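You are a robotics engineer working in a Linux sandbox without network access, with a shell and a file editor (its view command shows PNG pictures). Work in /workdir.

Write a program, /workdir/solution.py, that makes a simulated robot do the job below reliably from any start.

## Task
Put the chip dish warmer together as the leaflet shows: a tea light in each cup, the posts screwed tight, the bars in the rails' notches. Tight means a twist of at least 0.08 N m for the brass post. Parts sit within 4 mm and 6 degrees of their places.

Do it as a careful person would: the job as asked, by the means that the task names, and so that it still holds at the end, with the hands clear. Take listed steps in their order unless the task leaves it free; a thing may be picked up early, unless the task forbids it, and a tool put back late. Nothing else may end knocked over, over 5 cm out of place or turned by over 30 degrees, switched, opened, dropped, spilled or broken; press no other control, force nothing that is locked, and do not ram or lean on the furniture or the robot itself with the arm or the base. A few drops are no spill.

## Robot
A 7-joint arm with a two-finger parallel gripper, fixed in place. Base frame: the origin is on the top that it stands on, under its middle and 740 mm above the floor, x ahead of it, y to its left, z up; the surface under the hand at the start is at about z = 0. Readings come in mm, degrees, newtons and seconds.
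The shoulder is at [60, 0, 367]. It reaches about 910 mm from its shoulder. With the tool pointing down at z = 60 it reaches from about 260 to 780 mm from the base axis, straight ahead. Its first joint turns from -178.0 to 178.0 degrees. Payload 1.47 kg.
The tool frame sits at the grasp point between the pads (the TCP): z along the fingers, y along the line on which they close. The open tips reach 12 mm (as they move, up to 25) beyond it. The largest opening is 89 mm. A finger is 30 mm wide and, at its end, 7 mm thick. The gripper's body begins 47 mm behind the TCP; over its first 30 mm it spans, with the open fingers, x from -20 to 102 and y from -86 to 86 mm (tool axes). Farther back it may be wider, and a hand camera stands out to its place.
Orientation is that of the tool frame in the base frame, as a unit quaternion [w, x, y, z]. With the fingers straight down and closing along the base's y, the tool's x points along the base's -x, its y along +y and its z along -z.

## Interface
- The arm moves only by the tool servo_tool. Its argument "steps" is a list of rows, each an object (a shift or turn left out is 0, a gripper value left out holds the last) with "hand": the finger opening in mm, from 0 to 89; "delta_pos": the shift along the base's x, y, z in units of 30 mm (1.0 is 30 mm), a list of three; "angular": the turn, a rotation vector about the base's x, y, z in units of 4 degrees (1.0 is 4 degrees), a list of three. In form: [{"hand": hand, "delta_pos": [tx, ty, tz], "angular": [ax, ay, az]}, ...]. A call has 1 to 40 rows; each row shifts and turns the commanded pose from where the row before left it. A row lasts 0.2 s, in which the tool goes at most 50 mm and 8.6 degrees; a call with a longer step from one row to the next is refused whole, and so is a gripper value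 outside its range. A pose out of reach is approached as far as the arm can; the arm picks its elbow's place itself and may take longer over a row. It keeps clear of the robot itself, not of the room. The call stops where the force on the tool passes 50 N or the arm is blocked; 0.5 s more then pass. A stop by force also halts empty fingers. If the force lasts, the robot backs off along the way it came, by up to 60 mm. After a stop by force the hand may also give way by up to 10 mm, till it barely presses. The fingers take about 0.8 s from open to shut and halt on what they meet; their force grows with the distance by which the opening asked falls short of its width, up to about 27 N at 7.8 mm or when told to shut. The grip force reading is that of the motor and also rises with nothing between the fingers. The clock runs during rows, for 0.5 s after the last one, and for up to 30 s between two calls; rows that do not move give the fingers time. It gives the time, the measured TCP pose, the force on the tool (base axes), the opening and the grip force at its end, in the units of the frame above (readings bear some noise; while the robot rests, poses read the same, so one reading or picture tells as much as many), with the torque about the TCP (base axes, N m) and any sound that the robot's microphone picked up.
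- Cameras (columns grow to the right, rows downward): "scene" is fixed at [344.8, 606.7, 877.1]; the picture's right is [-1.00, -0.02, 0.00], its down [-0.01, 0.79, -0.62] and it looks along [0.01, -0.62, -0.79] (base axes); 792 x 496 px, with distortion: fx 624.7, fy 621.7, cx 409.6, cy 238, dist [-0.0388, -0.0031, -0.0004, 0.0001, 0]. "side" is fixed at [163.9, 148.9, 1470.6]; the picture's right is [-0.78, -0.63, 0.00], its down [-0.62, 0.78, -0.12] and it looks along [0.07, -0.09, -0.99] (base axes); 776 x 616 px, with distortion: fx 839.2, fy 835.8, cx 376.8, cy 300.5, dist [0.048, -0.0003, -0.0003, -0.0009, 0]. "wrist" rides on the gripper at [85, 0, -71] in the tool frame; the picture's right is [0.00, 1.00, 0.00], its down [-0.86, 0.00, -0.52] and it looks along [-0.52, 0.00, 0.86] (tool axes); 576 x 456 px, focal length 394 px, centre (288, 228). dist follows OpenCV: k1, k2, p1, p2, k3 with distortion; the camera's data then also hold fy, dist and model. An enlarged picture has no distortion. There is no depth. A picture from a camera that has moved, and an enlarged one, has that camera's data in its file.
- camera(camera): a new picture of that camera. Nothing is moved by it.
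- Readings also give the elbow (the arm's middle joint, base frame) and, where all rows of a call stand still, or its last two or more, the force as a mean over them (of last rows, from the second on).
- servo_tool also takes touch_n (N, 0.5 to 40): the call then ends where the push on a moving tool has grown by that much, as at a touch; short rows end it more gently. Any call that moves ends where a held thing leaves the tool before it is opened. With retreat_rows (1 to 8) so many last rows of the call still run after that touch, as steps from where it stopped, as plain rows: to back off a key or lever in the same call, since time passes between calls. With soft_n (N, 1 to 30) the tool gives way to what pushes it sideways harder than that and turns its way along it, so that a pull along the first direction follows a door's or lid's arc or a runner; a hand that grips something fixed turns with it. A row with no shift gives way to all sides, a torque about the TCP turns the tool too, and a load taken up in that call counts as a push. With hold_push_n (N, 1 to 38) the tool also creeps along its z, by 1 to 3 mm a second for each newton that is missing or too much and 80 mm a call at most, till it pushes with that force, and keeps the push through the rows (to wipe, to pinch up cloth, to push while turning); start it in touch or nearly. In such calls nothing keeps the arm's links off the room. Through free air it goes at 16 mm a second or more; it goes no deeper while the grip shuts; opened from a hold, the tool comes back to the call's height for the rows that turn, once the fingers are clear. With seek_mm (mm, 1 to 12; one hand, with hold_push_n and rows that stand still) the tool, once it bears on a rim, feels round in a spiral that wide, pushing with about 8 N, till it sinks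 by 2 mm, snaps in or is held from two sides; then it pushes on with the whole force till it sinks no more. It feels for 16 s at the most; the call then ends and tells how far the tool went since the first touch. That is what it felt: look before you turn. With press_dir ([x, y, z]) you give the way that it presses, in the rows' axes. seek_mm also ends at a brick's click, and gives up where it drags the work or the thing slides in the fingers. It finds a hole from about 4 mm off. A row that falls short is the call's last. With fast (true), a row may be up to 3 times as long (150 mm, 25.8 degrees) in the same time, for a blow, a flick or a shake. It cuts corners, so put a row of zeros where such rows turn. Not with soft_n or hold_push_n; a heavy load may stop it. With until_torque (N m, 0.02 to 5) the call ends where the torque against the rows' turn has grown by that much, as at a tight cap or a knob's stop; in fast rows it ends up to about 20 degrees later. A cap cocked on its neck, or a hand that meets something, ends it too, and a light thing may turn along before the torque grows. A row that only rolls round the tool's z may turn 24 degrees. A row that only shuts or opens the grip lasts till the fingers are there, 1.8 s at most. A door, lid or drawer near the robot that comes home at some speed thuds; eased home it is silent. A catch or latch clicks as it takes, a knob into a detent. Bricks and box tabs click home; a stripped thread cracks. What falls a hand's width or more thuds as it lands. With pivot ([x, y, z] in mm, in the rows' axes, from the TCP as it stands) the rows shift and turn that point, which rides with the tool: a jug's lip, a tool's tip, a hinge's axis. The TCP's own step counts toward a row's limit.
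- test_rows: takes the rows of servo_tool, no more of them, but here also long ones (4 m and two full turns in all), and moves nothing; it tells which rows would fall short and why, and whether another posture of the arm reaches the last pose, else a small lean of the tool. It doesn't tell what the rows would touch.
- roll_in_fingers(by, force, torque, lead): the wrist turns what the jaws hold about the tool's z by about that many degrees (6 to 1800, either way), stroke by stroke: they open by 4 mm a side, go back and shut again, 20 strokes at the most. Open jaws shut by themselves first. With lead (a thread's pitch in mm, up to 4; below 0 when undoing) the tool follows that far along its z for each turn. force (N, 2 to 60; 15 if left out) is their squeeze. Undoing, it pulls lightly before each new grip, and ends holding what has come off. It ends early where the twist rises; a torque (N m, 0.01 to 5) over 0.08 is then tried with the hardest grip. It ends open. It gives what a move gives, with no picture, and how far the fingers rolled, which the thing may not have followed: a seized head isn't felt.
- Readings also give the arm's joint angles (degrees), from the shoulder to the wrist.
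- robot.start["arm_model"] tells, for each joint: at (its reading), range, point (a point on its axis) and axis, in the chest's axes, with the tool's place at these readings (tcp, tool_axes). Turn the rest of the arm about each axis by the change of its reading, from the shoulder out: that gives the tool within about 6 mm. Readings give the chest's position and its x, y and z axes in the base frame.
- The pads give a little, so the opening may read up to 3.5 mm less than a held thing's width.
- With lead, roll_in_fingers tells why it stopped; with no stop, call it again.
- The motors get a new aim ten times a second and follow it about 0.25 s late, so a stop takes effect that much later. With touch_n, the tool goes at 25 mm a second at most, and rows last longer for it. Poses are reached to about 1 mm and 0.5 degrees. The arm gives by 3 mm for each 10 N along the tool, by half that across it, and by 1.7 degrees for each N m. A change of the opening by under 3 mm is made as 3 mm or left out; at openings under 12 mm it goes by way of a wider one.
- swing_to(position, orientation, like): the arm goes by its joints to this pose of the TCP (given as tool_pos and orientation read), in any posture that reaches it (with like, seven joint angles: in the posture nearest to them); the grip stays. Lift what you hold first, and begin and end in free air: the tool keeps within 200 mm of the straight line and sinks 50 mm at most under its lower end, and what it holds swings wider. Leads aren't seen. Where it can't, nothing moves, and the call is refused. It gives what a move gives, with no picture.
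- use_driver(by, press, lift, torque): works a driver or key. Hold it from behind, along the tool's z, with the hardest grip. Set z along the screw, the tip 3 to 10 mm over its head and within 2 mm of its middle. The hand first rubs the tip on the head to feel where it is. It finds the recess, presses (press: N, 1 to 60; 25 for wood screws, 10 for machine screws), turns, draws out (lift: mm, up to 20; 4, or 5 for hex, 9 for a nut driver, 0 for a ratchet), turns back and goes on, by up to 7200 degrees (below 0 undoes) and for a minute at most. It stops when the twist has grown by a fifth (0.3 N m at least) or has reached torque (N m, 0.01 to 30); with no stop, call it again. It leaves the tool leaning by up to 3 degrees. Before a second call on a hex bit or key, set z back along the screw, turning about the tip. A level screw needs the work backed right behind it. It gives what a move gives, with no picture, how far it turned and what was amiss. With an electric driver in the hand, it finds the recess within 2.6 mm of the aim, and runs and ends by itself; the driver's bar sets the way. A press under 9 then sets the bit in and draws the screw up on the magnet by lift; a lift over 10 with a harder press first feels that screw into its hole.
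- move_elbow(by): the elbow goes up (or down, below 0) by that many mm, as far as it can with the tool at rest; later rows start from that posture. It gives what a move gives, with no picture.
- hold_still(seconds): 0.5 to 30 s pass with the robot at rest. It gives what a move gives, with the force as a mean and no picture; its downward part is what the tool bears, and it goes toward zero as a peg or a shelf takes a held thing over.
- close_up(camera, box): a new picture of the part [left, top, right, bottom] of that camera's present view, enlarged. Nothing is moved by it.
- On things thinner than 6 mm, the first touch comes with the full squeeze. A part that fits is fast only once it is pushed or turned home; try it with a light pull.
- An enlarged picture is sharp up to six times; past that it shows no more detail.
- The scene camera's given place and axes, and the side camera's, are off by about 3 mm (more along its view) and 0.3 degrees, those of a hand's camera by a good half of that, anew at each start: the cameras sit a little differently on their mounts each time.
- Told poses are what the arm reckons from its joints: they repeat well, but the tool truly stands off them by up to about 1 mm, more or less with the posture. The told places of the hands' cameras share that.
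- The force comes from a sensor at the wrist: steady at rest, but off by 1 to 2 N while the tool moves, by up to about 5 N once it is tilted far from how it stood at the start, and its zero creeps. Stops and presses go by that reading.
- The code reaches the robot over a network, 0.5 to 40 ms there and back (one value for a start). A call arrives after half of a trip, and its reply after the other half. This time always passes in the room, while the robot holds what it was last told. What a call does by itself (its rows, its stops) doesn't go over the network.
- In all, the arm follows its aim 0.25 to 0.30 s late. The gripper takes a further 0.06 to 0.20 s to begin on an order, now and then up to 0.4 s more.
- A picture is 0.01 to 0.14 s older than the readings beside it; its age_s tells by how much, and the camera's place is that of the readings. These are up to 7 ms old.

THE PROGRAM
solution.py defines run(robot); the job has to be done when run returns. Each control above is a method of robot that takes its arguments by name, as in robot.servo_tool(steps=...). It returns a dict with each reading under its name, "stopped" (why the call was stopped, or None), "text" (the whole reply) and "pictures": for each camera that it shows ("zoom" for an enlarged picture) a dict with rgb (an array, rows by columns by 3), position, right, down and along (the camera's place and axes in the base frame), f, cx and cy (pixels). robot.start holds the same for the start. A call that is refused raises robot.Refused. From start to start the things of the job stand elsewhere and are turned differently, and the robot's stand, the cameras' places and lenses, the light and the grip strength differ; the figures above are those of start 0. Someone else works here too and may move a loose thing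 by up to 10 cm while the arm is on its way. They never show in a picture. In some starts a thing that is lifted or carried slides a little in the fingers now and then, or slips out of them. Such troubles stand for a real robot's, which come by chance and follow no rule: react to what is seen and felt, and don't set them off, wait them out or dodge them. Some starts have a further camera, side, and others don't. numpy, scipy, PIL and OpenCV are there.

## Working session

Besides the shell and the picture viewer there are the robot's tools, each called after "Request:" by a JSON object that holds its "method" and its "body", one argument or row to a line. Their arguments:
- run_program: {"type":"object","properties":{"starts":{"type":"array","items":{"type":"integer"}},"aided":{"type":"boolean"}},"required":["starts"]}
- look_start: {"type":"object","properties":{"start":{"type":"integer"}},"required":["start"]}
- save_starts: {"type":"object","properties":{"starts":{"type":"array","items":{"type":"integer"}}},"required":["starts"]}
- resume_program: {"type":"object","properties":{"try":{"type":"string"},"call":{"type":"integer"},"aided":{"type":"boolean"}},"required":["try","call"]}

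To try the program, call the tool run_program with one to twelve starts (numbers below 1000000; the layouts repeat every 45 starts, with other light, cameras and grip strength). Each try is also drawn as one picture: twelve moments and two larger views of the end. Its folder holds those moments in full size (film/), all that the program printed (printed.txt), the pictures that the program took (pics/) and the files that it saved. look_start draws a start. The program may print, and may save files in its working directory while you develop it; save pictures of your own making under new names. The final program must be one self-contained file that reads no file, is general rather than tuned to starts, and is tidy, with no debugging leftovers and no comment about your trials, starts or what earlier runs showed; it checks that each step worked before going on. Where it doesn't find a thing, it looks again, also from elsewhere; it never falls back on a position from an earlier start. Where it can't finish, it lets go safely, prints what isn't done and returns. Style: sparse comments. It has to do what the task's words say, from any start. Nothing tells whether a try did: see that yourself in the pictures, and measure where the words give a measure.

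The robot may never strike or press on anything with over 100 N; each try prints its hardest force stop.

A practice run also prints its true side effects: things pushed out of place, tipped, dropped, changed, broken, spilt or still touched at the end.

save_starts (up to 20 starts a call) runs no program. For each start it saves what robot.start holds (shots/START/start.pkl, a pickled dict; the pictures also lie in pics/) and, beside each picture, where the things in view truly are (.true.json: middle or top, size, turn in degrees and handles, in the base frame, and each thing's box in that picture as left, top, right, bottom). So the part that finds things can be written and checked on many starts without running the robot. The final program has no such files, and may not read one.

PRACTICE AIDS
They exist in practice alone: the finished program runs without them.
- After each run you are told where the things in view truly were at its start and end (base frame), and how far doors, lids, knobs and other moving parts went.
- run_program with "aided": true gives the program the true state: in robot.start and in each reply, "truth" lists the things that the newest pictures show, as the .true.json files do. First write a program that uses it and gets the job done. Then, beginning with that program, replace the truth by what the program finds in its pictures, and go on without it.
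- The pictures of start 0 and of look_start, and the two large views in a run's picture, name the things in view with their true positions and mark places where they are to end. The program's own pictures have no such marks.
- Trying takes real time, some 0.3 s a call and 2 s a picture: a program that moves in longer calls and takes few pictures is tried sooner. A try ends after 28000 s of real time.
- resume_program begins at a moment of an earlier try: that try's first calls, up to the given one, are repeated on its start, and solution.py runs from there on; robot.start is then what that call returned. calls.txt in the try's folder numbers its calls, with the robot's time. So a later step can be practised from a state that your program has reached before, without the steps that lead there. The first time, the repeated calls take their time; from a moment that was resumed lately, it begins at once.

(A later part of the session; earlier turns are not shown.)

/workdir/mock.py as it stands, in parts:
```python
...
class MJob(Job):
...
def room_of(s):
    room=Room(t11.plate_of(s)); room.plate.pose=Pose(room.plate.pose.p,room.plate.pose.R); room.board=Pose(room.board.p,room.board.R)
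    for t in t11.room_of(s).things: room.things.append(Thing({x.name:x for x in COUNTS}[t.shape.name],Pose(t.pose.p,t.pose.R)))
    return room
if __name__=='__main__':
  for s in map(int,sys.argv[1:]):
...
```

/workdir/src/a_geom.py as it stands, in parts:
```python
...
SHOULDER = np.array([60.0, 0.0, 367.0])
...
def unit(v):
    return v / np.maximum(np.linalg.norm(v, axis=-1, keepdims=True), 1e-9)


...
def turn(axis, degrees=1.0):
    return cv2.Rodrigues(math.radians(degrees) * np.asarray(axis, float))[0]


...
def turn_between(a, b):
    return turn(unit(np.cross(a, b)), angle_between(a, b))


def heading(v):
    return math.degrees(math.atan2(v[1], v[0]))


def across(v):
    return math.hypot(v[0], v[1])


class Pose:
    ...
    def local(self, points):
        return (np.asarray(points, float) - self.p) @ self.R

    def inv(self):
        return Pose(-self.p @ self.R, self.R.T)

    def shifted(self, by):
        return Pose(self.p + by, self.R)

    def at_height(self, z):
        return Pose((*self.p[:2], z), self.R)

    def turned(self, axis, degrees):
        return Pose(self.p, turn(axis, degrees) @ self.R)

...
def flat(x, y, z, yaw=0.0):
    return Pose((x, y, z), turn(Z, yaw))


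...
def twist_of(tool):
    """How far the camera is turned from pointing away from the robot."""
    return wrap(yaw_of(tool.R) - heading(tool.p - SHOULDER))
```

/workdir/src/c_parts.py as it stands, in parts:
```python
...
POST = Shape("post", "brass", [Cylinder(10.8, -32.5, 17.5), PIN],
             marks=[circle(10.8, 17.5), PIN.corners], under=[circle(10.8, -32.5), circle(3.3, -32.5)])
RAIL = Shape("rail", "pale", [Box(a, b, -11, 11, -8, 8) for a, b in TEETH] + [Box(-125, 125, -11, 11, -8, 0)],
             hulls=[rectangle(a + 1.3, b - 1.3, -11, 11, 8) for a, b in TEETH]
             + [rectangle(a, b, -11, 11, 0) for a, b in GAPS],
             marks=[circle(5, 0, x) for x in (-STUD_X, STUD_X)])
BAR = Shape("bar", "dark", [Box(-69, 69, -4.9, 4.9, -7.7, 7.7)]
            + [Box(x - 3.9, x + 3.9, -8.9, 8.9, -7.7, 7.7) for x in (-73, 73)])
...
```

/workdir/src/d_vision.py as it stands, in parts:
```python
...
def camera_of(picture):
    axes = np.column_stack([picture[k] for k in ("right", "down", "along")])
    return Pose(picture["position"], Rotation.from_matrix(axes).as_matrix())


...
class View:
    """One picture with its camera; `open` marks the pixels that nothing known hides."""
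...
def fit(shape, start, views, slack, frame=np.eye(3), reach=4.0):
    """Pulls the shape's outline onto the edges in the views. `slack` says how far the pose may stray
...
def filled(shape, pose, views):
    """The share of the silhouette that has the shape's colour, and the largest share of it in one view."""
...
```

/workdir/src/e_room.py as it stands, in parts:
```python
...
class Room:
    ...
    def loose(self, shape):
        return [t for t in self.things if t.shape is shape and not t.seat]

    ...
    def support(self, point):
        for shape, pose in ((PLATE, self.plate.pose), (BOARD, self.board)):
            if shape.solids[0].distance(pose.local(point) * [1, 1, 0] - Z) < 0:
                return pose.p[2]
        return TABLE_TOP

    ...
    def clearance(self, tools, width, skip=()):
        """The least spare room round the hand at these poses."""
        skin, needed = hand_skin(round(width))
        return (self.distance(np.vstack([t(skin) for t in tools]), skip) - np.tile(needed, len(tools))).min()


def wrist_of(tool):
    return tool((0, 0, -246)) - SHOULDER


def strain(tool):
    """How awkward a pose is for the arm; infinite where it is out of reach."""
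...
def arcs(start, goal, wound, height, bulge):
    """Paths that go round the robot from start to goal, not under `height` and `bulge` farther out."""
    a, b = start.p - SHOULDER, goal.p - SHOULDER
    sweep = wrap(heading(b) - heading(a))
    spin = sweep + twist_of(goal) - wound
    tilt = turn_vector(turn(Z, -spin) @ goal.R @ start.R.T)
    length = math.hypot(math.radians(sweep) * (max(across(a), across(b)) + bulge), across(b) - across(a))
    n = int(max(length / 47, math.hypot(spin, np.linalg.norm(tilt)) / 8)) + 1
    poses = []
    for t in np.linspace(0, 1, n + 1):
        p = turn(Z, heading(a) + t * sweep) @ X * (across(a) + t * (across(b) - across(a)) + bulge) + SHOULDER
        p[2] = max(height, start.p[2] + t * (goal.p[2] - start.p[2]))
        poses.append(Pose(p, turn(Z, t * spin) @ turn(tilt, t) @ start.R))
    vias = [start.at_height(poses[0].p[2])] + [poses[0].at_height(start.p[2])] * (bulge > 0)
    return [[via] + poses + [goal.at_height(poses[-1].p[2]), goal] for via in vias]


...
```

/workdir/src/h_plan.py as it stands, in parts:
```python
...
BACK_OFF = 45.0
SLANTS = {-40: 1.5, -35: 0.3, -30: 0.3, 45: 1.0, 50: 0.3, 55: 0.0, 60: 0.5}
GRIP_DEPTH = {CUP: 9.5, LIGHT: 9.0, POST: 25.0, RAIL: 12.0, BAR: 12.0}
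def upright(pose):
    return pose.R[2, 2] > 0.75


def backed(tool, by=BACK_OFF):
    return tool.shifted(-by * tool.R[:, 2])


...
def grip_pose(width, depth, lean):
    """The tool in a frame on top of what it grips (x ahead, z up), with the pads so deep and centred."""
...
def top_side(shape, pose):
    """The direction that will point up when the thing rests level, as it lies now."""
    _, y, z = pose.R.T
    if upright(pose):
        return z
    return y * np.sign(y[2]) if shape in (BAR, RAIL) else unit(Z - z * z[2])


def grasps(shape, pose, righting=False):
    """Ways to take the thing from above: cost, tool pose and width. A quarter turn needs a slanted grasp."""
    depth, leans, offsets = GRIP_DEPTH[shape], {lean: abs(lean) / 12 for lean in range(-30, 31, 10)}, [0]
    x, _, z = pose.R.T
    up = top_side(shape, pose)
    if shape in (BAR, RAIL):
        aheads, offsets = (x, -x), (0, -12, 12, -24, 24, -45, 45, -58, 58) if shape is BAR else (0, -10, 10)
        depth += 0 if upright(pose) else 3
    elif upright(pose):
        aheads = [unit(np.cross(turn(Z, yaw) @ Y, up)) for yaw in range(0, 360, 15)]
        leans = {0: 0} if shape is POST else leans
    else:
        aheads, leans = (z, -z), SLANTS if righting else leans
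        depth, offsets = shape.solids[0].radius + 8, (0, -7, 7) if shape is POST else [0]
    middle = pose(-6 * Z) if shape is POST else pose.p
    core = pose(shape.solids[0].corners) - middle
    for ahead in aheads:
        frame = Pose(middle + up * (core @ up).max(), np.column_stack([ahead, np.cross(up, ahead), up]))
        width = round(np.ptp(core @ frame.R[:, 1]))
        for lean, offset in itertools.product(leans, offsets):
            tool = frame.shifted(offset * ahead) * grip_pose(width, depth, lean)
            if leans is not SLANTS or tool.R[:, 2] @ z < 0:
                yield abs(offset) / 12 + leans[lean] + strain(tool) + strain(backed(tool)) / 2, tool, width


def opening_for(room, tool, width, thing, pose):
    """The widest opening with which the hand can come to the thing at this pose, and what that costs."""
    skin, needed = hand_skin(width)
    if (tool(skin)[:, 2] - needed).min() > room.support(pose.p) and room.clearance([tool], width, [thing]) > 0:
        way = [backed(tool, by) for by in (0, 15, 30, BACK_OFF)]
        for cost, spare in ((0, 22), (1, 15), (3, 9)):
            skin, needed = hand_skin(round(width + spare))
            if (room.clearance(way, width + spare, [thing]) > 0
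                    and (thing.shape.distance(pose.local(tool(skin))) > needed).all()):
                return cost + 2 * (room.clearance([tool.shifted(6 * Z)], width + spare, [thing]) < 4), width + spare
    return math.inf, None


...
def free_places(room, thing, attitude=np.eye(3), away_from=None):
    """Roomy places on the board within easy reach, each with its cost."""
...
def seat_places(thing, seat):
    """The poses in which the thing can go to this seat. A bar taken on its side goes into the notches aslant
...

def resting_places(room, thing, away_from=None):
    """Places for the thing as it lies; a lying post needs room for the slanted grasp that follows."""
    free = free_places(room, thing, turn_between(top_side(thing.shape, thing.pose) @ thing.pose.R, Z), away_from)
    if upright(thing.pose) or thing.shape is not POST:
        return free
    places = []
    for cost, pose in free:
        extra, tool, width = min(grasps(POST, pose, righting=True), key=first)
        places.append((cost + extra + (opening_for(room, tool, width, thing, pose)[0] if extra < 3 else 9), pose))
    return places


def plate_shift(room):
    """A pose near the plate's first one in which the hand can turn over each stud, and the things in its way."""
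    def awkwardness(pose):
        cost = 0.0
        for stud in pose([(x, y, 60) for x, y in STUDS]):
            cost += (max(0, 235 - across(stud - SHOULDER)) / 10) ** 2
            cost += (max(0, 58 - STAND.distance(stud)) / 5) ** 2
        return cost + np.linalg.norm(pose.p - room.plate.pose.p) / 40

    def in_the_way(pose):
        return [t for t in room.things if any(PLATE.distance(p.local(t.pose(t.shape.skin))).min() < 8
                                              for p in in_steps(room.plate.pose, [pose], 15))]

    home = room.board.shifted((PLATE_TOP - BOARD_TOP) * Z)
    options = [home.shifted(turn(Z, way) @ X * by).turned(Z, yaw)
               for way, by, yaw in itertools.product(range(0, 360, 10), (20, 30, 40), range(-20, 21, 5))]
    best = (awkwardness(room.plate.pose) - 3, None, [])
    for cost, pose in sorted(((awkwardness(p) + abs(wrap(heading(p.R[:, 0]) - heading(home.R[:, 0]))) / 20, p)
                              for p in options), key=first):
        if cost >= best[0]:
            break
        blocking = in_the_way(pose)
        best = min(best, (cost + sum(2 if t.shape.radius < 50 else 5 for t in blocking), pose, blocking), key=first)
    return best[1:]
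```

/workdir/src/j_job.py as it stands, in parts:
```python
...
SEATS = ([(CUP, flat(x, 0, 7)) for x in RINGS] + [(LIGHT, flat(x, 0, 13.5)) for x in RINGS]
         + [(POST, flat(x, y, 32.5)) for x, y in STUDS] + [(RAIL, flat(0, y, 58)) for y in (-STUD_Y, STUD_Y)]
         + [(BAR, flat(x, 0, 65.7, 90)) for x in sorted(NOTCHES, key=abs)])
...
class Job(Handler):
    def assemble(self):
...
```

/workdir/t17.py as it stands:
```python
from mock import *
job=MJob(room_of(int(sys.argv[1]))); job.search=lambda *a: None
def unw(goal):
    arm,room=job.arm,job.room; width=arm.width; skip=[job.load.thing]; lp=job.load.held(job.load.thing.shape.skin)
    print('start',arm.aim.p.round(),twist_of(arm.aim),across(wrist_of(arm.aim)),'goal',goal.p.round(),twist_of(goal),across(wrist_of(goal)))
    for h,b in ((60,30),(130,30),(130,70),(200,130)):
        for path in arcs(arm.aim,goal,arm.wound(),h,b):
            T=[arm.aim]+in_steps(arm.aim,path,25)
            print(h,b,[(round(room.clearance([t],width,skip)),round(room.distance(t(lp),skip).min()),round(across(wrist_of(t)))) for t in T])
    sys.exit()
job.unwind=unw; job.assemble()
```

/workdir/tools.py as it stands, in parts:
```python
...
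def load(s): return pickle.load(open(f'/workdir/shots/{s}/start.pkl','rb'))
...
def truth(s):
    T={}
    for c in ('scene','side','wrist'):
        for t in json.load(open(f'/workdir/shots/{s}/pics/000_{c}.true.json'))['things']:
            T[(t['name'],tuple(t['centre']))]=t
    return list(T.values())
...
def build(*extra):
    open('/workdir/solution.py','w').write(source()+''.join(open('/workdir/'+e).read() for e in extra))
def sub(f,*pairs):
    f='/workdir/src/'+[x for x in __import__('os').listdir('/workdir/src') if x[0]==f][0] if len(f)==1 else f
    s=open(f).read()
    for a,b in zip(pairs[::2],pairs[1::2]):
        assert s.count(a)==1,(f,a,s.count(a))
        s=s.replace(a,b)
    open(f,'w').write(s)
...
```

```bash
cd /workdir; python3 - <<'E'
from tools import *
sub('h','''        depth += 0 if upright(pose) else 3
''','''        depth -= 0 if upright(pose) else 1
''')
E
export OMP_NUM_THREADS=1; (python3 mock.py $(seq 0 2 44) > v/m1.txt &  python3 mock.py $(seq 1 2 43) > v/m2.txt; wait); cat v/m1.txt v/m2.txt | grep -v Trying | sed 's/SLIDE.*tea//' | sort -n | cut -c1-600
```

```text
0 ok 16 18s rows 263s picks 23 unwinds 0 
1 ok 16 16s rows 256s picks 22 unwinds 0 
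2 ok 16 15s rows 242s picks 21 unwinds 0 
3 ok 16 18s rows 256s picks 22 unwinds 0 
4 FAIL 'recover' 16 11s rows 150s picks 20 unwinds 0  (l0,t10)>l0,t35,o15 pos(l55,t91)>l-35,t21,o15 pos(l0,t7)>l0,t-4,o15 pos(l55,t-73)>l-35,t-8,o15 pos(l0,t7)>l0,t3,o15 pos(l50,t-117)>l-40,t-13,o15 pos(l0,t2)>l0,t4,o15 posNOWAY posNOWAY posNOWAY posNOWAY posNOWAY posNOWAY posNOWAY
5 ok 16 14s rows 242s picks 21 unwinds 0 
6 ok 16 13s rows 248s picks 21 unwinds 0 
7 ok 16 16s rows 255s picks 22 unwinds 0 
8 ok 16 16s rows 257s picks 21 unwinds 1 
9 ok 16 14s rows 264s picks 23 unwinds 0 
10 FAIL 'recover' 16 15s rows 131s picks 19 unwinds 0  (l0,t0)>l0,t25,o15 pos(l-35,t-29)>l55,t-39,o15 pos(l0,t-7)>l0,t-4,o15 pos(l-10,t-34)>l-10,t-40,o15 pos(l55,t-40)>l-35,t-10,o15 pos(l0,t5)>l0,t3,o15 posNOWAY posNOWAY posNOWAY posNOWAY posNOWAY posNOWAY posNOWAY
11 ok 16 16s rows 256s picks 22 unwinds 0 
12 ok 16 15s rows 266s picks 22 unwinds 0 
13 ok 16 14s rows 256s picks 22 unwinds 0 
14 ok 16 14s rows 243s picks 21 unwinds 0 
15 ok 16 19s rows 267s picks 23 unwinds 0 
16 ok 16 16s rows 250s picks 21 unwinds 0 
17 ok 16 22s rows 256s picks 22 unwinds 0 
18 ok 16 17s rows 263s picks 22 unwinds 0 
19 FAIL 'recover' 16 17s rows 288s picks 27 unwinds 0  (l0,t-7)>l0,t33,o15 pos(l55,t-49)>l-35,t-14,o15 pos(l0,t0)>l0,t-2,o15 pos(l-35,t53)>l55,t48,o15 pos(l0,t0)>l0,t4,o15 pos(l55,t-60)>l-35,t-2,o15 pos(l0,t-2)>l0,t5,o15 pos(l-30,t-133)>l60,t-46,o15 pos(l0,t2)>l0,t-0,o15 rai(l0,t-56)>l0,t-88,o15 rai(l-30,t-60)>l-30,t-86,o15 bar(l0,t53)>l0,t7,o15 bar(l-10,t45)>l-10,t-4,o15 bar(l-20,t33)>l-20,t18,o15 bar(l-10,t-28)>l-10,t11,o15 bar(l0,t11)>l0,t11,o15 bar(l0,t11)>l0,t11,o15 bar(l0,t11)>l0,t11,o15 bar(l0,t11)>l0,t11,o15 bar(l0,t11)>l0,t11,o15 bar(l0,t11)>l0,t11,o15
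20 ok 16 19s rows 278s picks 24 unwinds 0 
21 ok 16 25s rows 241s picks 21 unwinds 0 
22 ok 16 17s rows 263s picks 23 unwinds 0 
23 ok 16 22s rows 263s picks 21 unwinds 0 
24 ok 16 17s rows 236s picks 20 unwinds 0 
25 ok 16 12s rows 250s picks 21 unwinds 0 
26 ok 16 20s rows 264s picks 23 unwinds 0 
27 ok 16 17s rows 273s picks 23 unwinds 0 
28 FAIL 'recover' 16 13s rows 161s picks 21 unwinds 0  (l0,t-3)>l0,t33,o15 pos(l-35,t-37)>l55,t-42,o15 pos(l0,t5)>l0,t-4,o15 pos(l55,t52)>l-35,t19,o15 pos(l0,t5)>l0,t3,o15 pos(l-0,t18)>l-0,t-39,o15 pos(l55,t-40)>l-35,t-10,o15 pos(l0,t5)>l0,t4,o15 posNOWAY posNOWAY posNOWAY posNOWAY posNOWAY posNOWAY posNOWAY
29 ok 16 16s rows 235s picks 20 unwinds 0 
30 FAIL 'recover' 16 11s rows 148s picks 20 unwinds 0  (l0,t7)>l0,t30,o15 pos(l-35,t41)>l55,t48,o15 pos(l0,t0)>l0,t-4,o15 pos(l-35,t-33)>l55,t-46,o15 pos(l0,t2)>l0,t3,o15 pos(l55,t-55)>l-35,t-13,o15 pos(l0,t2)>l0,t4,o15 posNOWAY posNOWAY posNOWAY posNOWAY posNOWAY posNOWAY posNOWAY
31 ok 16 13s rows 256s picks 22 unwinds 0 
32 ok 16 16s rows 249s picks 21 unwinds 0 
33 ok 16 14s rows 252s picks 21 unwinds 0 
34 ok 16 17s rows 262s picks 22 unwinds 0 
35 ok 16 13s rows 247s picks 21 unwinds 0 
36 ok 16 20s rows 258s picks 22 unwinds 0 
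37 ok 16 18s rows 271s picks 23 unwinds 0 
38 ok 16 18s rows 261s picks 22 unwinds 0 
39 ok 16 16s rows 265s picks 23 unwinds 0 
40 ok 16 15s rows 244s picks 21 unwinds 0 
41 ok 16 15s rows 247s picks 21 unwinds 0 
42 ok 16 16s rows 257s picks 22 unwinds 0 
43 ok 16 24s rows 255s picks 22 unwinds 0 
44 ok 16 17s rows 268s picks 23 unwinds 0 
```

```bash
cd /workdir && cat > t16.py <<'E'
from mock import *
for s in map(int,sys.argv[1:]):
  job=MJob(room_of(s)); job.search=lambda *a: None
  try: job.assemble()
  except KeyError: pass
  room=job.room
  for t in room.loose(POST) or room.loose(BAR):
    print(s,t.pose.p.round(),round(heading(t.pose.R[:,2])),room.board.local(t.pose.p).round(),'tilt',[x['tilt'] for x in truth(s) if np.linalg.norm(x['centre']-t.pose.p)<9],'support',room.support(t.pose.p))
    print([(round(math.degrees(math.asin(tool.R[2,0]))),round(c,1),round(room.clearance([tool],w,[t]),1),opening_for(room,tool,w,t,t.pose)[0]) for c,tool,w in sorted(grasps(t.shape,t.pose),key=first)[:8]])
    if t.shape is BAR:
        c,tool,w=min(grasps(BAR,t.pose),key=first)
        for _,p in seat_places(t,room.plate.pose*SEATS[-1][1]):
            for g in (tool,tool*flat(0,0,0,180)):
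                q=p*t.pose.inv()*g; print(q.p.round(),strain(q),twist_of(q),across(wrist_of(q)),room.clearance([q],w,[t]))
E
OMP_NUM_THREADS=1 python3 t16.py 4 10 28 30 19 | sed 's/np.float64//g'
```

```text
Trying again: the post can't be brought to its place.
4 [341. 200.  11.] -122 [263. 150.   1.] tilt [90] support 0.0
[(0, 0.1, (-0.7), inf), (0, 0.7, (0.9), inf), (0, 0.7, (-2.3), inf), (-10, 1.0, (-1.2), inf), (10, 1.0, (-0.4), inf), (-10, 1.5, (0.4), inf), (10, 1.5, (1.2), inf), (-10, 1.5, (-2.7), inf)]
Trying again: the post can't be brought to its place.
10 [361. 221.  11.] -135 [292. 151.   1.] tilt [90] support 0.0
[(0, 0.0, (0.6), inf), (0, 0.6, (0.4), inf), (0, 0.6, (0.9), inf), (-10, 0.9, (0.4), inf), (10, 0.9, (1.5), inf), (-10, 1.4, (0.1), inf), (10, 1.4, (1.3), inf), (-10, 1.4, (0.7), inf)]
10 [343. 250.  11.] -138 [299. 184.   1.] tilt [90] support 0.0
[(0, 0.0, (0.4), inf), (0, 0.6, (0.3), inf), (0, 0.6, (0.6), inf), (-10, 0.8, (0.1), inf), (10, 0.8, (1.3), inf), (-10, 1.4, (0.9), inf), (10, 1.4, (1.0), inf), (-10, 1.4, (0.4), inf)]
Trying again: the post can't be brought to its place.
28 [328. 182.  11.] -146 [241. 147.   1.] tilt [90] support 0.0
[(0, 0.0, (-4.0), inf), (0, 0.6, (-4.0), inf), (0, 0.6, (-4.0), inf), (-10, 0.8, (-4.8), inf), (10, 0.8, (-4.5), inf), (-10, 1.4, (-5.0), inf), (10, 1.4, (-4.9), inf), (-10, 1.4, (-4.0), inf)]
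Trying again: the post can't be brought to its place.
30 [292. 141.  11.] -134 [186. 143.   1.] tilt [90] support 0.0
[(0, 0.1, (-4.0), inf), (0, 0.6, (-4.0), inf), (0, 0.6, (-4.0), inf), (-10, 0.9, (-5.9), inf), (-10, 1.5, (-5.9), inf), (-10, 1.5, (-5.9), inf), (-20, 1.7, (-5.9), inf), (10, 1.8, (-5.9), inf)]
Trying again: the bar can't be brought to its place.
19 [  85. -382.   19.] 15 [-330.  -80.    9.] tilt [] support 10.0
[(0, 0.0, (1.8), np.int64(0)), (-10, 0.9, (1.8), np.int64(0)), (10, 0.9, (1.8), np.int64(0)), (0, 1.0, (1.8), np.int64(0)), (0, 1.0, (1.8), np.int64(0)), (-20, 1.7, (1.8), np.int64(0)), (20, 1.7, (1.8), np.int64(0)), (-10, 1.9, (1.8), np.int64(0))]
[317. -64.  99.] 0.02179097039965282 -11.07132370125845 316.55575780676037 -10.764554796821809
[317. -64.  99.] inf 168.9286762987416 316.55575780676037 -10.764554796821809
[331. -36.  99.] inf 162.50727110681032 407.18543174471137 20.161434356433375
[331. -36.  99.] 0.0543992114010016 -17.492728893189707 407.18543174471137 20.16143435643337
```

```bash
cd /workdir && python3 - <<'E'
from tools import *
s=open('src/h_plan.py').read()
a=s.index('def grasps('); b=s.index('def opening_for')
s=s[:a]+'''def holds(shape, pose, righting):
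    """Where the thing can be pinched: the direction along the pads, the part between them, and offsets along them."""
    x, _, z = pose.R.T
    body = pose(shape.solids[0].corners)
    if shape in (BAR, RAIL):
        offsets = (0, -12, 12, -24, 24, -45, 45, -58, 58) if shape is BAR else (0, -10, 10)
        return [(ahead, body, offsets) for ahead in (x, -x)]
    if upright(pose):
        return [(unit(np.cross(turn(Z, yaw) @ Y, z)), body, [0]) for yaw in range(0, 360, 15)]
    ways = [(ahead, body, (0, -7, 7) if shape is POST else [0]) for ahead in (z, -z)]
    if not righting:
        ways += [(unit(np.cross(ahead, Z)), pose(shape.corners), (-3, 3, -8, 8)) for ahead in (z, -z)]
    return ways


def grasps(shape, pose, righting=False):
    """Ways to take the thing from above: cost, tool pose and width. A quarter turn needs a slanted grasp."""
    up, depth, leans = top_side(shape, pose), GRIP_DEPTH[shape], LEANS
    if upright(pose):
        leans = {0: 0} if shape is POST else LEANS
    elif shape in (BAR, RAIL):
        depth -= 1
    else:
        depth, leans = shape.solids[0].radius + 8, SLANTS if righting else LEANS
    for ahead, part, offsets in holds(shape, pose, righting):
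        R = np.column_stack([ahead, np.cross(up, ahead), up])
        low, high = (part @ R).min(0), (part @ R).max(0)
        frame, width = Pose(R @ (*(low + high)[:2] / 2, high[2]), R), round(high[1] - low[1])
        for lean, offset in itertools.product(leans, offsets):
            tool = frame.shifted(offset * ahead) * grip_pose(width, depth, lean)
            if leans is not SLANTS or tool.R[:, 2] @ pose.R[:, 2] < 0:
                cost = abs(offset) / 12 + leans[lean] + 2 * (width > 60)
                yield cost + strain(tool) + strain(backed(tool)) / 2, tool, width


'''+s[b:]
a=s.index('def resting_places('); b=s.index('def plate_shift')
s=s[:a]+'''def resting_places(room, thing, away_from=None):
    """Places for the thing as it lies. One on its side is laid so that it can be righted next."""
    shape = thing.shape

    def later(pose):
        if upright(pose):
            return 0
        if shape in (BAR, RAIL):
            return 8 * abs(pose.R[:, 0] @ unit((pose.p - SHOULDER) * [1, 1, 0]))
        cost, tool, width = min(grasps(shape, pose, righting=True), key=first)
        return cost + opening_for(room, tool, width, thing, pose)[0] if cost < 3 else 12

    attitude = turn_between(top_side(shape, thing.pose) @ thing.pose.R, Z)
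    return [(cost + later(pose), pose) for cost, pose in free_places(room, thing, attitude, away_from)]


'''+s[b:]
open('src/h_plan.py','w').write(s)
sub('h','SLANTS = ','LEANS = {lean: abs(lean) / 12 for lean in range(-30, 31, 10)}\nSLANTS = ','''        for cost, spare in ((0, 22), (1, 15), (3, 9)):
''','''        for cost, spare in ((0, 22), (1, 15), (3, 9)):
''')
E
export OMP_NUM_THREADS=1; (python3 mock.py 4 10 28  > v/m1.txt &  python3 mock.py 30 19 > v/m2.txt; wait); cat v/m1.txt v/m2.txt | grep -v Trying | sed 's/SLIDE.*tea//' | sort -n | cut -c1-600; python3 t17.py 8 | cut -c1-420
```

```text
4 FAIL 'recover' 16 13s rows 124s picks 18 unwinds 0  (l0,t10)>l0,t35,o15 pos(l55,t91)>l-35,t21,o15 pos(l0,t7)>l0,t-4,o15 pos(l55,t-72)>l-35,t-8,o15 pos(l0,t7)>l0,t3,o15 posNOWAY posNOWAY posNOWAY posNOWAY posNOWAY posNOWAY posNOWAY
10 ok 16 20s rows 275s picks 24 unwinds 0  (l0,t0)>l0,t25,o15 pos(l-35,t-29)>l55,t-39,o15 pos(l0,t-7)>l0,t-4,o15 pos(l0,t-81)>l0,t-43,o15 pos(l55,t47)>l-35,t16,o15 pos(l0,t2)>l0,t3,o15 pos(l-0,t1)>l-0,t-43,o15 pos(l55,t-43)>l-35,t-13,o15 pos(l0,t2)>l0,t4,o15 pos(l-30,t-34)>l-30,t-43,o15 pos(l55,t-43)>l-35,t-13,o15 pos(l0,t2)>l0,t-2,o15 rai(l0,t-56)>l0,t-90,o15 rai(l-30,t-60)>l-30,t-88,o15 bar(l0,t59)>l0,t6,o15 bar(l-10,t45)>l-10,t-5,o15 bar(l-20,t33)>l-20,t16,o15 bar(l10,t48)>l3,t-11,o15
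19 ok 16 14s rows 260s picks 22 unwinds 0  (l0,t-7)>l0,t33,o15 pos(l55,t-49)>l-35,t-14,o15 pos(l0,t0)>l0,t-2,o15 pos(l-35,t53)>l55,t48,o15 pos(l0,t0)>l0,t4,o15 pos(l55,t-60)>l-35,t-2,o15 pos(l0,t-2)>l0,t5,o15 pos(l-30,t-133)>l60,t-46,o15 pos(l0,t2)>l0,t-0,o15 rai(l0,t-56)>l0,t-88,o15 rai(l-30,t-60)>l-30,t-86,o15 bar(l0,t53)>l0,t7,o15 bar(l-10,t45)>l-10,t-4,o15 bar(l-20,t33)>l-20,t18,o15 bar(l-10,t-28)>l-10,t-84,o15 bar(l-0,t95)>l0,t-17,o15
28 ok 16 17s rows 270s picks 23 unwinds 0  (l0,t-3)>l0,t33,o15 pos(l-35,t-37)>l55,t-42,o15 pos(l0,t5)>l0,t-4,o15 pos(l55,t52)>l-35,t19,o15 pos(l0,t5)>l0,t3,o15 pos(l-0,t18)>l-0,t-39,o15 pos(l55,t-40)>l-35,t-10,o15 pos(l0,t5)>l0,t4,o15 pos(l10,t89)>l10,t46,o15 pos(l55,t-43)>l-35,t-13,o15 pos(l0,t2)>l0,t-2,o15 rai(l0,t-43)>l0,t-90,o15 rai(l-30,t-55)>l-30,t-88,o15 bar(l0,t53)>l0,t6,o15 bar(l0,t59)>l0,t-5,o15 bar(l-10,t45)>l-10,t16,o15 bar(l-20,t33)>l-20,t-15,o15
30 ok 16 16s rows 256s picks 22 unwinds 0  (l0,t7)>l0,t30,o15 pos(l-35,t42)>l55,t48,o15 pos(l0,t0)>l0,t-4,o15 pos(l-35,t-33)>l55,t-46,o15 pos(l0,t2)>l0,t3,o15 pos(l60,t-54)>l-30,t-13,o15 pos(l0,t2)>l0,t4,o15 pos(l0,t-77)>l-0,t-44,o15 pos(l55,t47)>l-35,t16,o15 pos(l0,t2)>l0,t-2,o15 rai(l0,t-47)>l0,t-90,o15 rai(l-30,t-60)>l-30,t-88,o15 bar(l0,t53)>l0,t6,o15 bar(l0,t59)>l0,t-5,o15 bar(l-10,t45)>l-10,t16,o15 bar(l-20,t33)>l-20,t-15,o15
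start [197.  35.  63.] -14.314957288195473 262.50461472301106 goal [296. 166. 149.] -19.990451464629757 406.4258831816232
60 30 [(14, 15, 263), (1, 20, 277), (-1, 20, 292), (1, 31, 310), (9, 29, 328), (2, 13, 346), (0, -1, 364), (11, -3, 382), (26, 5, 400), (33, 13, 412), (33, 20, 424), (31, 27, 436), (33, 27, 421), (33, 27, 406)]
60 30 [(14, 15, 263), (1, 20, 277), (-1, 20, 292), (1, 31, 310), (9, 29, 328), (2, 13, 346), (0, -1, 364), (11, -3, 382), (26, 5, 400), (33, 13, 412), (33, 20, 424), (31, 27, 436), (33, 27, 421), (33, 27, 406)]
130 30 [(14, 15, 263), (26, 2, 263), (33, -7, 263), (33, 3, 263), (33, 8, 277), (33, 22, 292), (33, 37, 310), (27, 32, 328), (20, 20, 346), (20, 15, 364), (22, 9, 382), (28, 8, 400), (33, 17, 418), (31, 27, 436), (33, 27, 421), (33, 27, 406)]
130 30 [(14, 15, 263), (1, 20, 277), (-1, 20, 292), (16, 22, 292), (33, 22, 292), (33, 22, 292), (33, 37, 310), (27, 32, 328), (20, 20, 346), (20, 15, 364), (22, 9, 382), (28, 8, 400), (33, 17, 418), (31, 27, 436), (33, 27, 421), (33, 27, 406)]
130 70 [(14, 15, 263), (26, 2, 263), (33, -7, 263), (33, 3, 263), (33, 16, 286), (33, 38, 309), (33, 40, 332), (33, 37, 346), (30, 28, 361), (29, 19, 375), (33, 16, 390), (33, 9, 404), (29, 8, 419), (20, 9, 433), (14, 10, 447), (21, 18, 461), (24, 23, 476), (27, 27, 453), (33, 27, 430), (33, 27, 406)]
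130 70 [(14, 15, 263), (-1, 20, 286), (0, 20, 309), (5, 20, 332), (21, 40, 332), (33, 40, 332), (33, 40, 332), (33, 37, 346), (30, 28, 361), (29, 19, 375), (33, 16, 390), (33, 9, 404), (29, 8, 419), (20, 9, 433), (14, 10, 447), (21, 18, 461), (24, 23, 476), (27, 27, 453), (33, 27, 430), (33, 27, 406)]
200 130 [(14, 15, 263), (27, 1, 263), (33, -7, 263), (33, 4, 263), (33, 15, 263), (33, 18, 263), (33, 18, 263), (33, 39, 284), (33, 40, 306), (33, 40, 327), (33, 40, 349), (33, 40, 370), (33, 40, 392), (33, 40, 406), (33, 40, 421), (33, 40, 435), (33, 40, 450), (33, 40, 464), (33, 40, 478), (33, 40, 493), (31, 40, 507), (27, 40, 521), (24, 40, 536), (33, 40, 514), (33, 40, 493), (33, 40, 471), (33, 40, 450), (33, 40,
200 130 [(14, 15, 263), (-1, 20, 284), (-1, 20, 306), (5, 20, 327), (9, 20, 349), (17, 20, 370), (0, 20, 392), (20, 26, 392), (33, 26, 392), (33, 31, 392), (33, 40, 392), (33, 40, 392), (33, 40, 392), (33, 40, 406), (33, 40, 421), (33, 40, 435), (33, 40, 450), (33, 40, 464), (33, 40, 478), (33, 40, 493), (31, 40, 507), (27, 40, 521), (24, 40, 536), (33, 40, 514), (33, 40, 493), (33, 40, 471), (33, 40, 450), (33, 40, 
```

```bash
cd /workdir && python3 - <<'E'
from tools import *
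sub('e','''    vias = [start.at_height(poses[0].p[2])] + [poses[0].at_height(start.p[2])] * (bulge > 0)
''','''    top = poses[0].p[2]
    vias = [start.at_height(top)] + [poses[0].at_height(min(top, start.p[2] + bulge / 2))] * (bulge > 0)
''')
E
OMP_NUM_THREADS=1 python3 t16.py 4 | sed 's/np.float64//g';OMP_NUM_THREADS=1 python3 mock.py 8 | cut -c1-50; python3 - <<'E'
from tools import *
p=load(4)['pictures']['scene']
cv2.imwrite('v/a.png',cv2.resize(p['rgb'][200:496,200:560,::-1],None,fx=3,fy=3,interpolation=cv2.INTER_CUBIC))
E
```

```text
Trying again: the post can't be brought to its place.
4 [365. 251.  11.] 104 [316. 169.   1.] tilt [90] support 0.0
[(0, 1.1, (-6.5), inf), (0, 1.7, (-1.6), inf), (0, 1.8, (-8.9), inf), (-10, 2.0, (-7.9), inf), (10, 2.0, (-6.1), inf), (0, 2.4, (-4.0), inf), (0, 2.4, (-7.0), inf), (-10, 2.5, (-3.0), inf)]
4 [341. 200.  11.] -122 [263. 150.   1.] tilt [90] support 0.0
[(0, 0.1, (-0.4), inf), (0, 0.7, (-2.4), inf), (0, 0.7, (-2.0), inf), (-10, 1.0, (-0.8), inf), (10, 1.0, (-0.1), inf), (-10, 1.5, (-2.1), inf), (10, 1.5, (-3.8), inf), (-10, 1.5, (-2.4), inf)]
8 ok 16 16s rows 257s picks 21 unwinds 0  SLIDE cu
```

View /workdir/v/a.png

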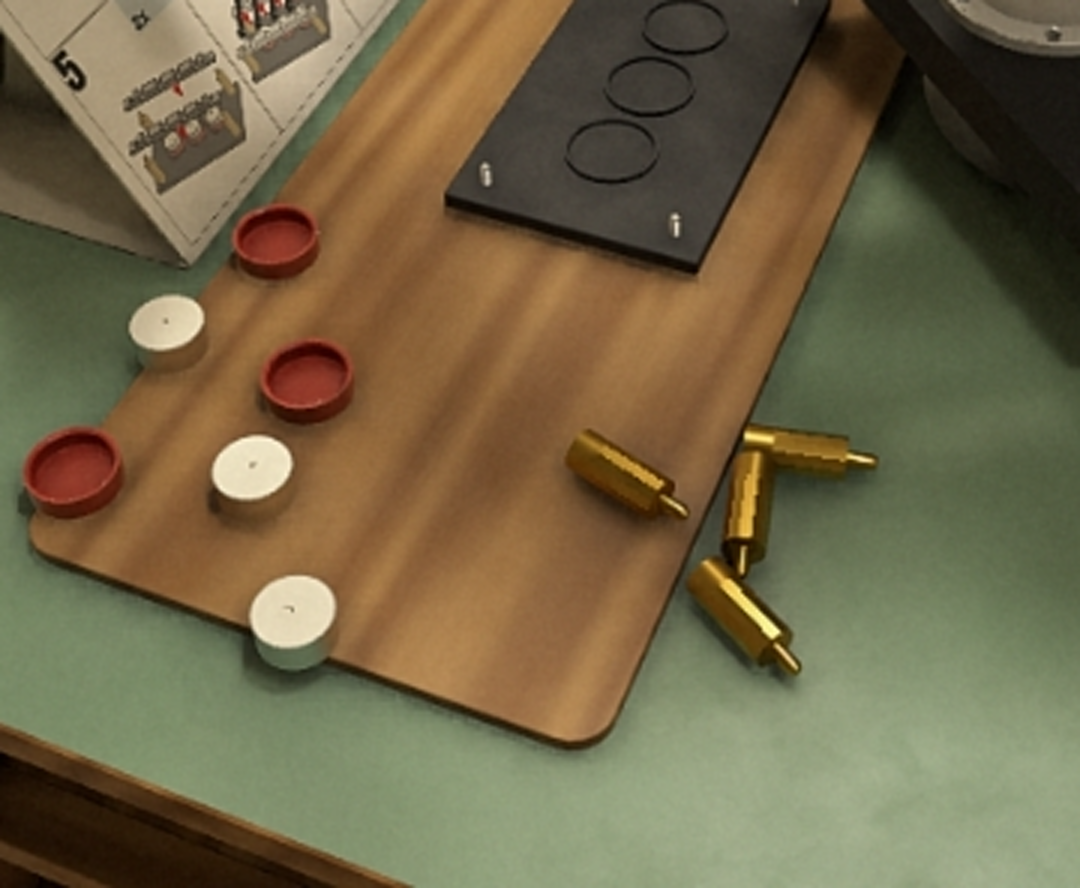

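```bash
cd /workdir && python3 - <<'E'
from tools import *
sub('h','''(0, -7, 7) if shape is POST else [0]) for''','''(0, -7, 7, -14, 14) if shape is POST else [0]) for''')
sub('mock.py','''    return room
if __name''','''    p=load(s)['pictures']['scene']; v=View(p,camera_of(p))
    for t in room.loose(POST):
        if upright(t.pose): continue
        def sc(q):
            a=fit(POST,q,[v],(1.5,1.5,.5,.5,.5,1),reach=2); return a[0]*filled(POST,a[1],[v])[0]
        t.pose=max((t.pose,t.pose.turned(Z,180)),key=sc)
    return room
if __name''')
E
export OMP_NUM_THREADS=1; (python3 mock.py $(seq 0 2 44) > v/m1.txt &  python3 mock.py $(seq 1 2 43) > v/m2.txt; wait); cat v/m1.txt v/m2.txt | grep -v Trying | sed 's/SLIDE.*tea//' | sort -n | cut -c1-600 | awk '/FAIL/{print;next}{printf "%s:%s/%s/%s ",$1,$4,$8,$10}'
```

```text
0:20s/23/0 1:19s/23/0 2:12s/21/0 3:17s/21/0 4:12s/22/0 5:11s/20/0 6:13s/22/0 7:13s/22/0 8:15s/22/0 9:11s/22/0 10:15s/23/0 11:12s/21/0 12:14s/22/0 13:13s/22/0 14:14s/21/0 15:16s/24/0 16:16s/20/0 17:15s/21/0 18:9s/23/0 19:11s/22/0 20:13s/24/0 21:8s/20/0 22:10s/22/0 23:11s/22/0 24:9s/21/0 25:8s/21/0 26:9s/23/0 27:10s/23/0 28:11s/23/0 29:9s/21/0 30:10s/22/0 31:9s/22/0 32:11s/22/0 33:10s/21/0 34:9s/21/0 35:9s/21/0 36:9s/23/0 37:11s/23/0 38:12s/23/0 39:11s/23/0 40:9s/21/0 41:9s/21/0 42:9s/22/0 43:11s/23/0 44:10s/22/0 
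```

```bash
cd /workdir; python3 -c "
from tools import *; build('dev_hook.py')"
```

```text
(no output)
```

Request:
{"method": "run_program", "body": {
  "starts": [5],
  "aided": true
}}

```text
start 5: the program ran to its end; ended at 870 s after 275 calls; force stops 0; side effects: none; picture: runs/025_start5/film.png
truly, at the start (base frame, mm): candle cup middle [614.0, 24.0, 17.0], turned 83.0 degrees; tea light middle [564.0, 112.0, 20.0], turned -35.0 degrees; candle cup middle [502.0, 40.0, 17.0], turned 139.0 degrees; tea light middle [517.0, 210.0, 20.0], turned -139.0 degrees; candle cup middle [489.0, -47.0, 17.0], turned 74.0 degrees; tea light middle [403.0, 40.0, 20.0], turned -155.0 degrees; notched rail middle [136.0, -400.0, 18.0], turned 51.0 degrees; notched rail middle [122.0, -334.0, 18.0], turned -135.0 degrees; grid bar middle [99.0, -191.0, 18.0], turned -135.0 degrees; grid bar middle [59.0, -231.0, 18.0], turned -135.0 degrees; grid bar middle [20.0, -270.0, 18.0], turned -135.0 degrees; grid bar middle [-66.0, -363.0, 9.0], turned -137.0 degrees; brass post middle [457.0, 173.0, 21.0], turned 172.0 degrees; brass post middle [334.0, 180.0, 18.0], turned 95.0 degrees; brass post middle [287.0, 159.0, 11.0], turned -94.0 degrees; brass post middle [339.0, 85.0, 43.0], turned -135.0 degrees
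truly, at the end (base frame, mm): candle cup middle [456.0, -38.0, 31.0], turned 98.0 degrees; tea light middle [456.0, -38.0, 38.0], turned -33.0 degrees; candle cup middle [426.0, 12.0, 31.0], turned 108.0 degrees; tea light middle [425.0, 11.0, 38.0], turned -94.0 degrees; candle cup middle [395.0, 65.0, 31.0], turned 166.0 degrees; tea light middle [395.0, 64.0, 38.0], turned -79.0 degrees; notched rail middle [137.0, -400.0, 18.0], turned 51.0 degrees; notched rail middle [122.0, -334.0, 18.0], turned -135.0 degrees; grid bar middle [99.0, -191.0, 18.0], turned -135.0 degrees; grid bar middle [59.0, -231.0, 18.0], turned -135.0 degrees; grid bar middle [20.0, -270.0, 18.0], turned -135.0 degrees; grid bar middle [-66.0, -363.0, 9.0], turned -137.0 degrees; brass post middle [323.0, 77.0, 57.0], turned 74.0 degrees; brass post middle [529.0, -52.0, 57.0], turned -67.0 degrees; brass post middle [433.0, -109.0, 57.0], turned -121.0 degrees; brass post middle [419.0, 134.0, 57.0], turned -98.0 degrees
ar', 99, -190, 18), ('pos', 181, -158, 53)]
-- #200 t=620 recover
  #202 refit post e[-1.5  2.6 -2.9] tilt 0/0 s0.42 f0.91
  #207 roll 432.0 10 [179.4, -153.7, 71.4] [0.03, -0.01, 0.03]
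  #207 roll_in_fingers stopped: the arm has no room for the strokes [0.0, -0.2, 0.3]
  #208 roll 0.0 0 [179.4, -153.7, 71.4] [0.02, -0.06, 0.03]
  #208 roll_in_fingers stopped: the wrist has no room to roll [-0.1, -0.3, 0.1]
  #209 roll 0.0 0 [179.4, -153.7, 71.4] [-0.01, -0.06, 0.03]
  #209 roll_in_fingers stopped: the wrist has no room to roll [-0.1, 0.1, -0.2]
Trying again: the post won't tighten.
  #215 UNWIND [-60.  -2.  19. 181.  27.   1. 119.]
  stock [('rai', 137, -399, 18), ('rai', 122, -334, 18), ('bar', 60, -230, 18), ('bar', -66, -363, 9), ('bar', 20, -269, 18), ('bar', 99, -190, 18), ('pos', 175, -154, 53)]
  #220 refit post e[-0.1 -1.1  1.4] tilt 1/0 s0.43 f0.88
  #225 roll 198.0 8 [180.5, -154.6, 74.6] [0.06, -0.06, 0.0]
  #225 roll_in_fingers stopped: the arm has no room for the strokes [1.1, -0.9, -6.7]
  #226 roll 22.0 4 [178.5, -151.8, 71.3] [0.08, 0.02, 0.04]
  #226 roll_in_fingers stopped: the arm has no room for the strokes [1.4, 2.7, 0.6]
  #227 roll 131.0 6 [177.8, -149.6, 68.7] [0.03, -0.07, 0.01]
  #227 roll_in_fingers stopped: the arm has no room for the strokes [0.3, -0.5, -0.1]
Trying again: the post won't tighten.
  #230 load post shift [ 0.1 -0.  -0.8] [-0.7  2.9  0. ] e[-1.1  0.5  0.1] tilt 3/3 w 21.1 s0.51 f0.93
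  stock [('rai', 137, -399, 18), ('rai', 122, -334, 18), ('bar', 60, -230, 18), ('bar', -66, -363, 9), ('bar', 20, -269, 18), ('bar', 99, -190, 18), ('pos', 435, -105, 43)]
Trying again: the post is not where it was.
  stock [('rai', 137, -399, 18), ('rai', 122, -334, 18), ('bar', 60, -230, 18), ('bar', -66, -363, 9), ('bar', 20, -269, 18), ('bar', 99, -190, 18), ('pos', 318, 91, 43)]
Trying again: the post is not where it was.
  stock [('rai', 137, -399, 18), ('rai', 122, -334, 18), ('bar', 60, -230, 18), ('bar', -66, -363, 9), ('bar', 20, -269, 18), ('bar', 99, -190, 18), ('pos', 317, 91, 43)]
Trying again: the post is not where it was.
  stock [('rai', 137, -399, 18), ('rai', 122, -334, 18), ('bar', 60, -230, 18), ('bar', -66, -363, 9), ('bar', 20, -269, 18), ('bar', 99, -190, 18), ('pos', 318, 91, 43)]
Trying again: the post is not where it was.
Stopping: too many setbacks.
Not installed: 1 x post, 2 x rail, 4 x bar
{'camera': [69.0, 0.0, 80.0], 'servo_tool': [195.0, 416.0, 599.0], 'roll_in_fingers': [11.0, 453.0, 918.0]} cpu 50
```

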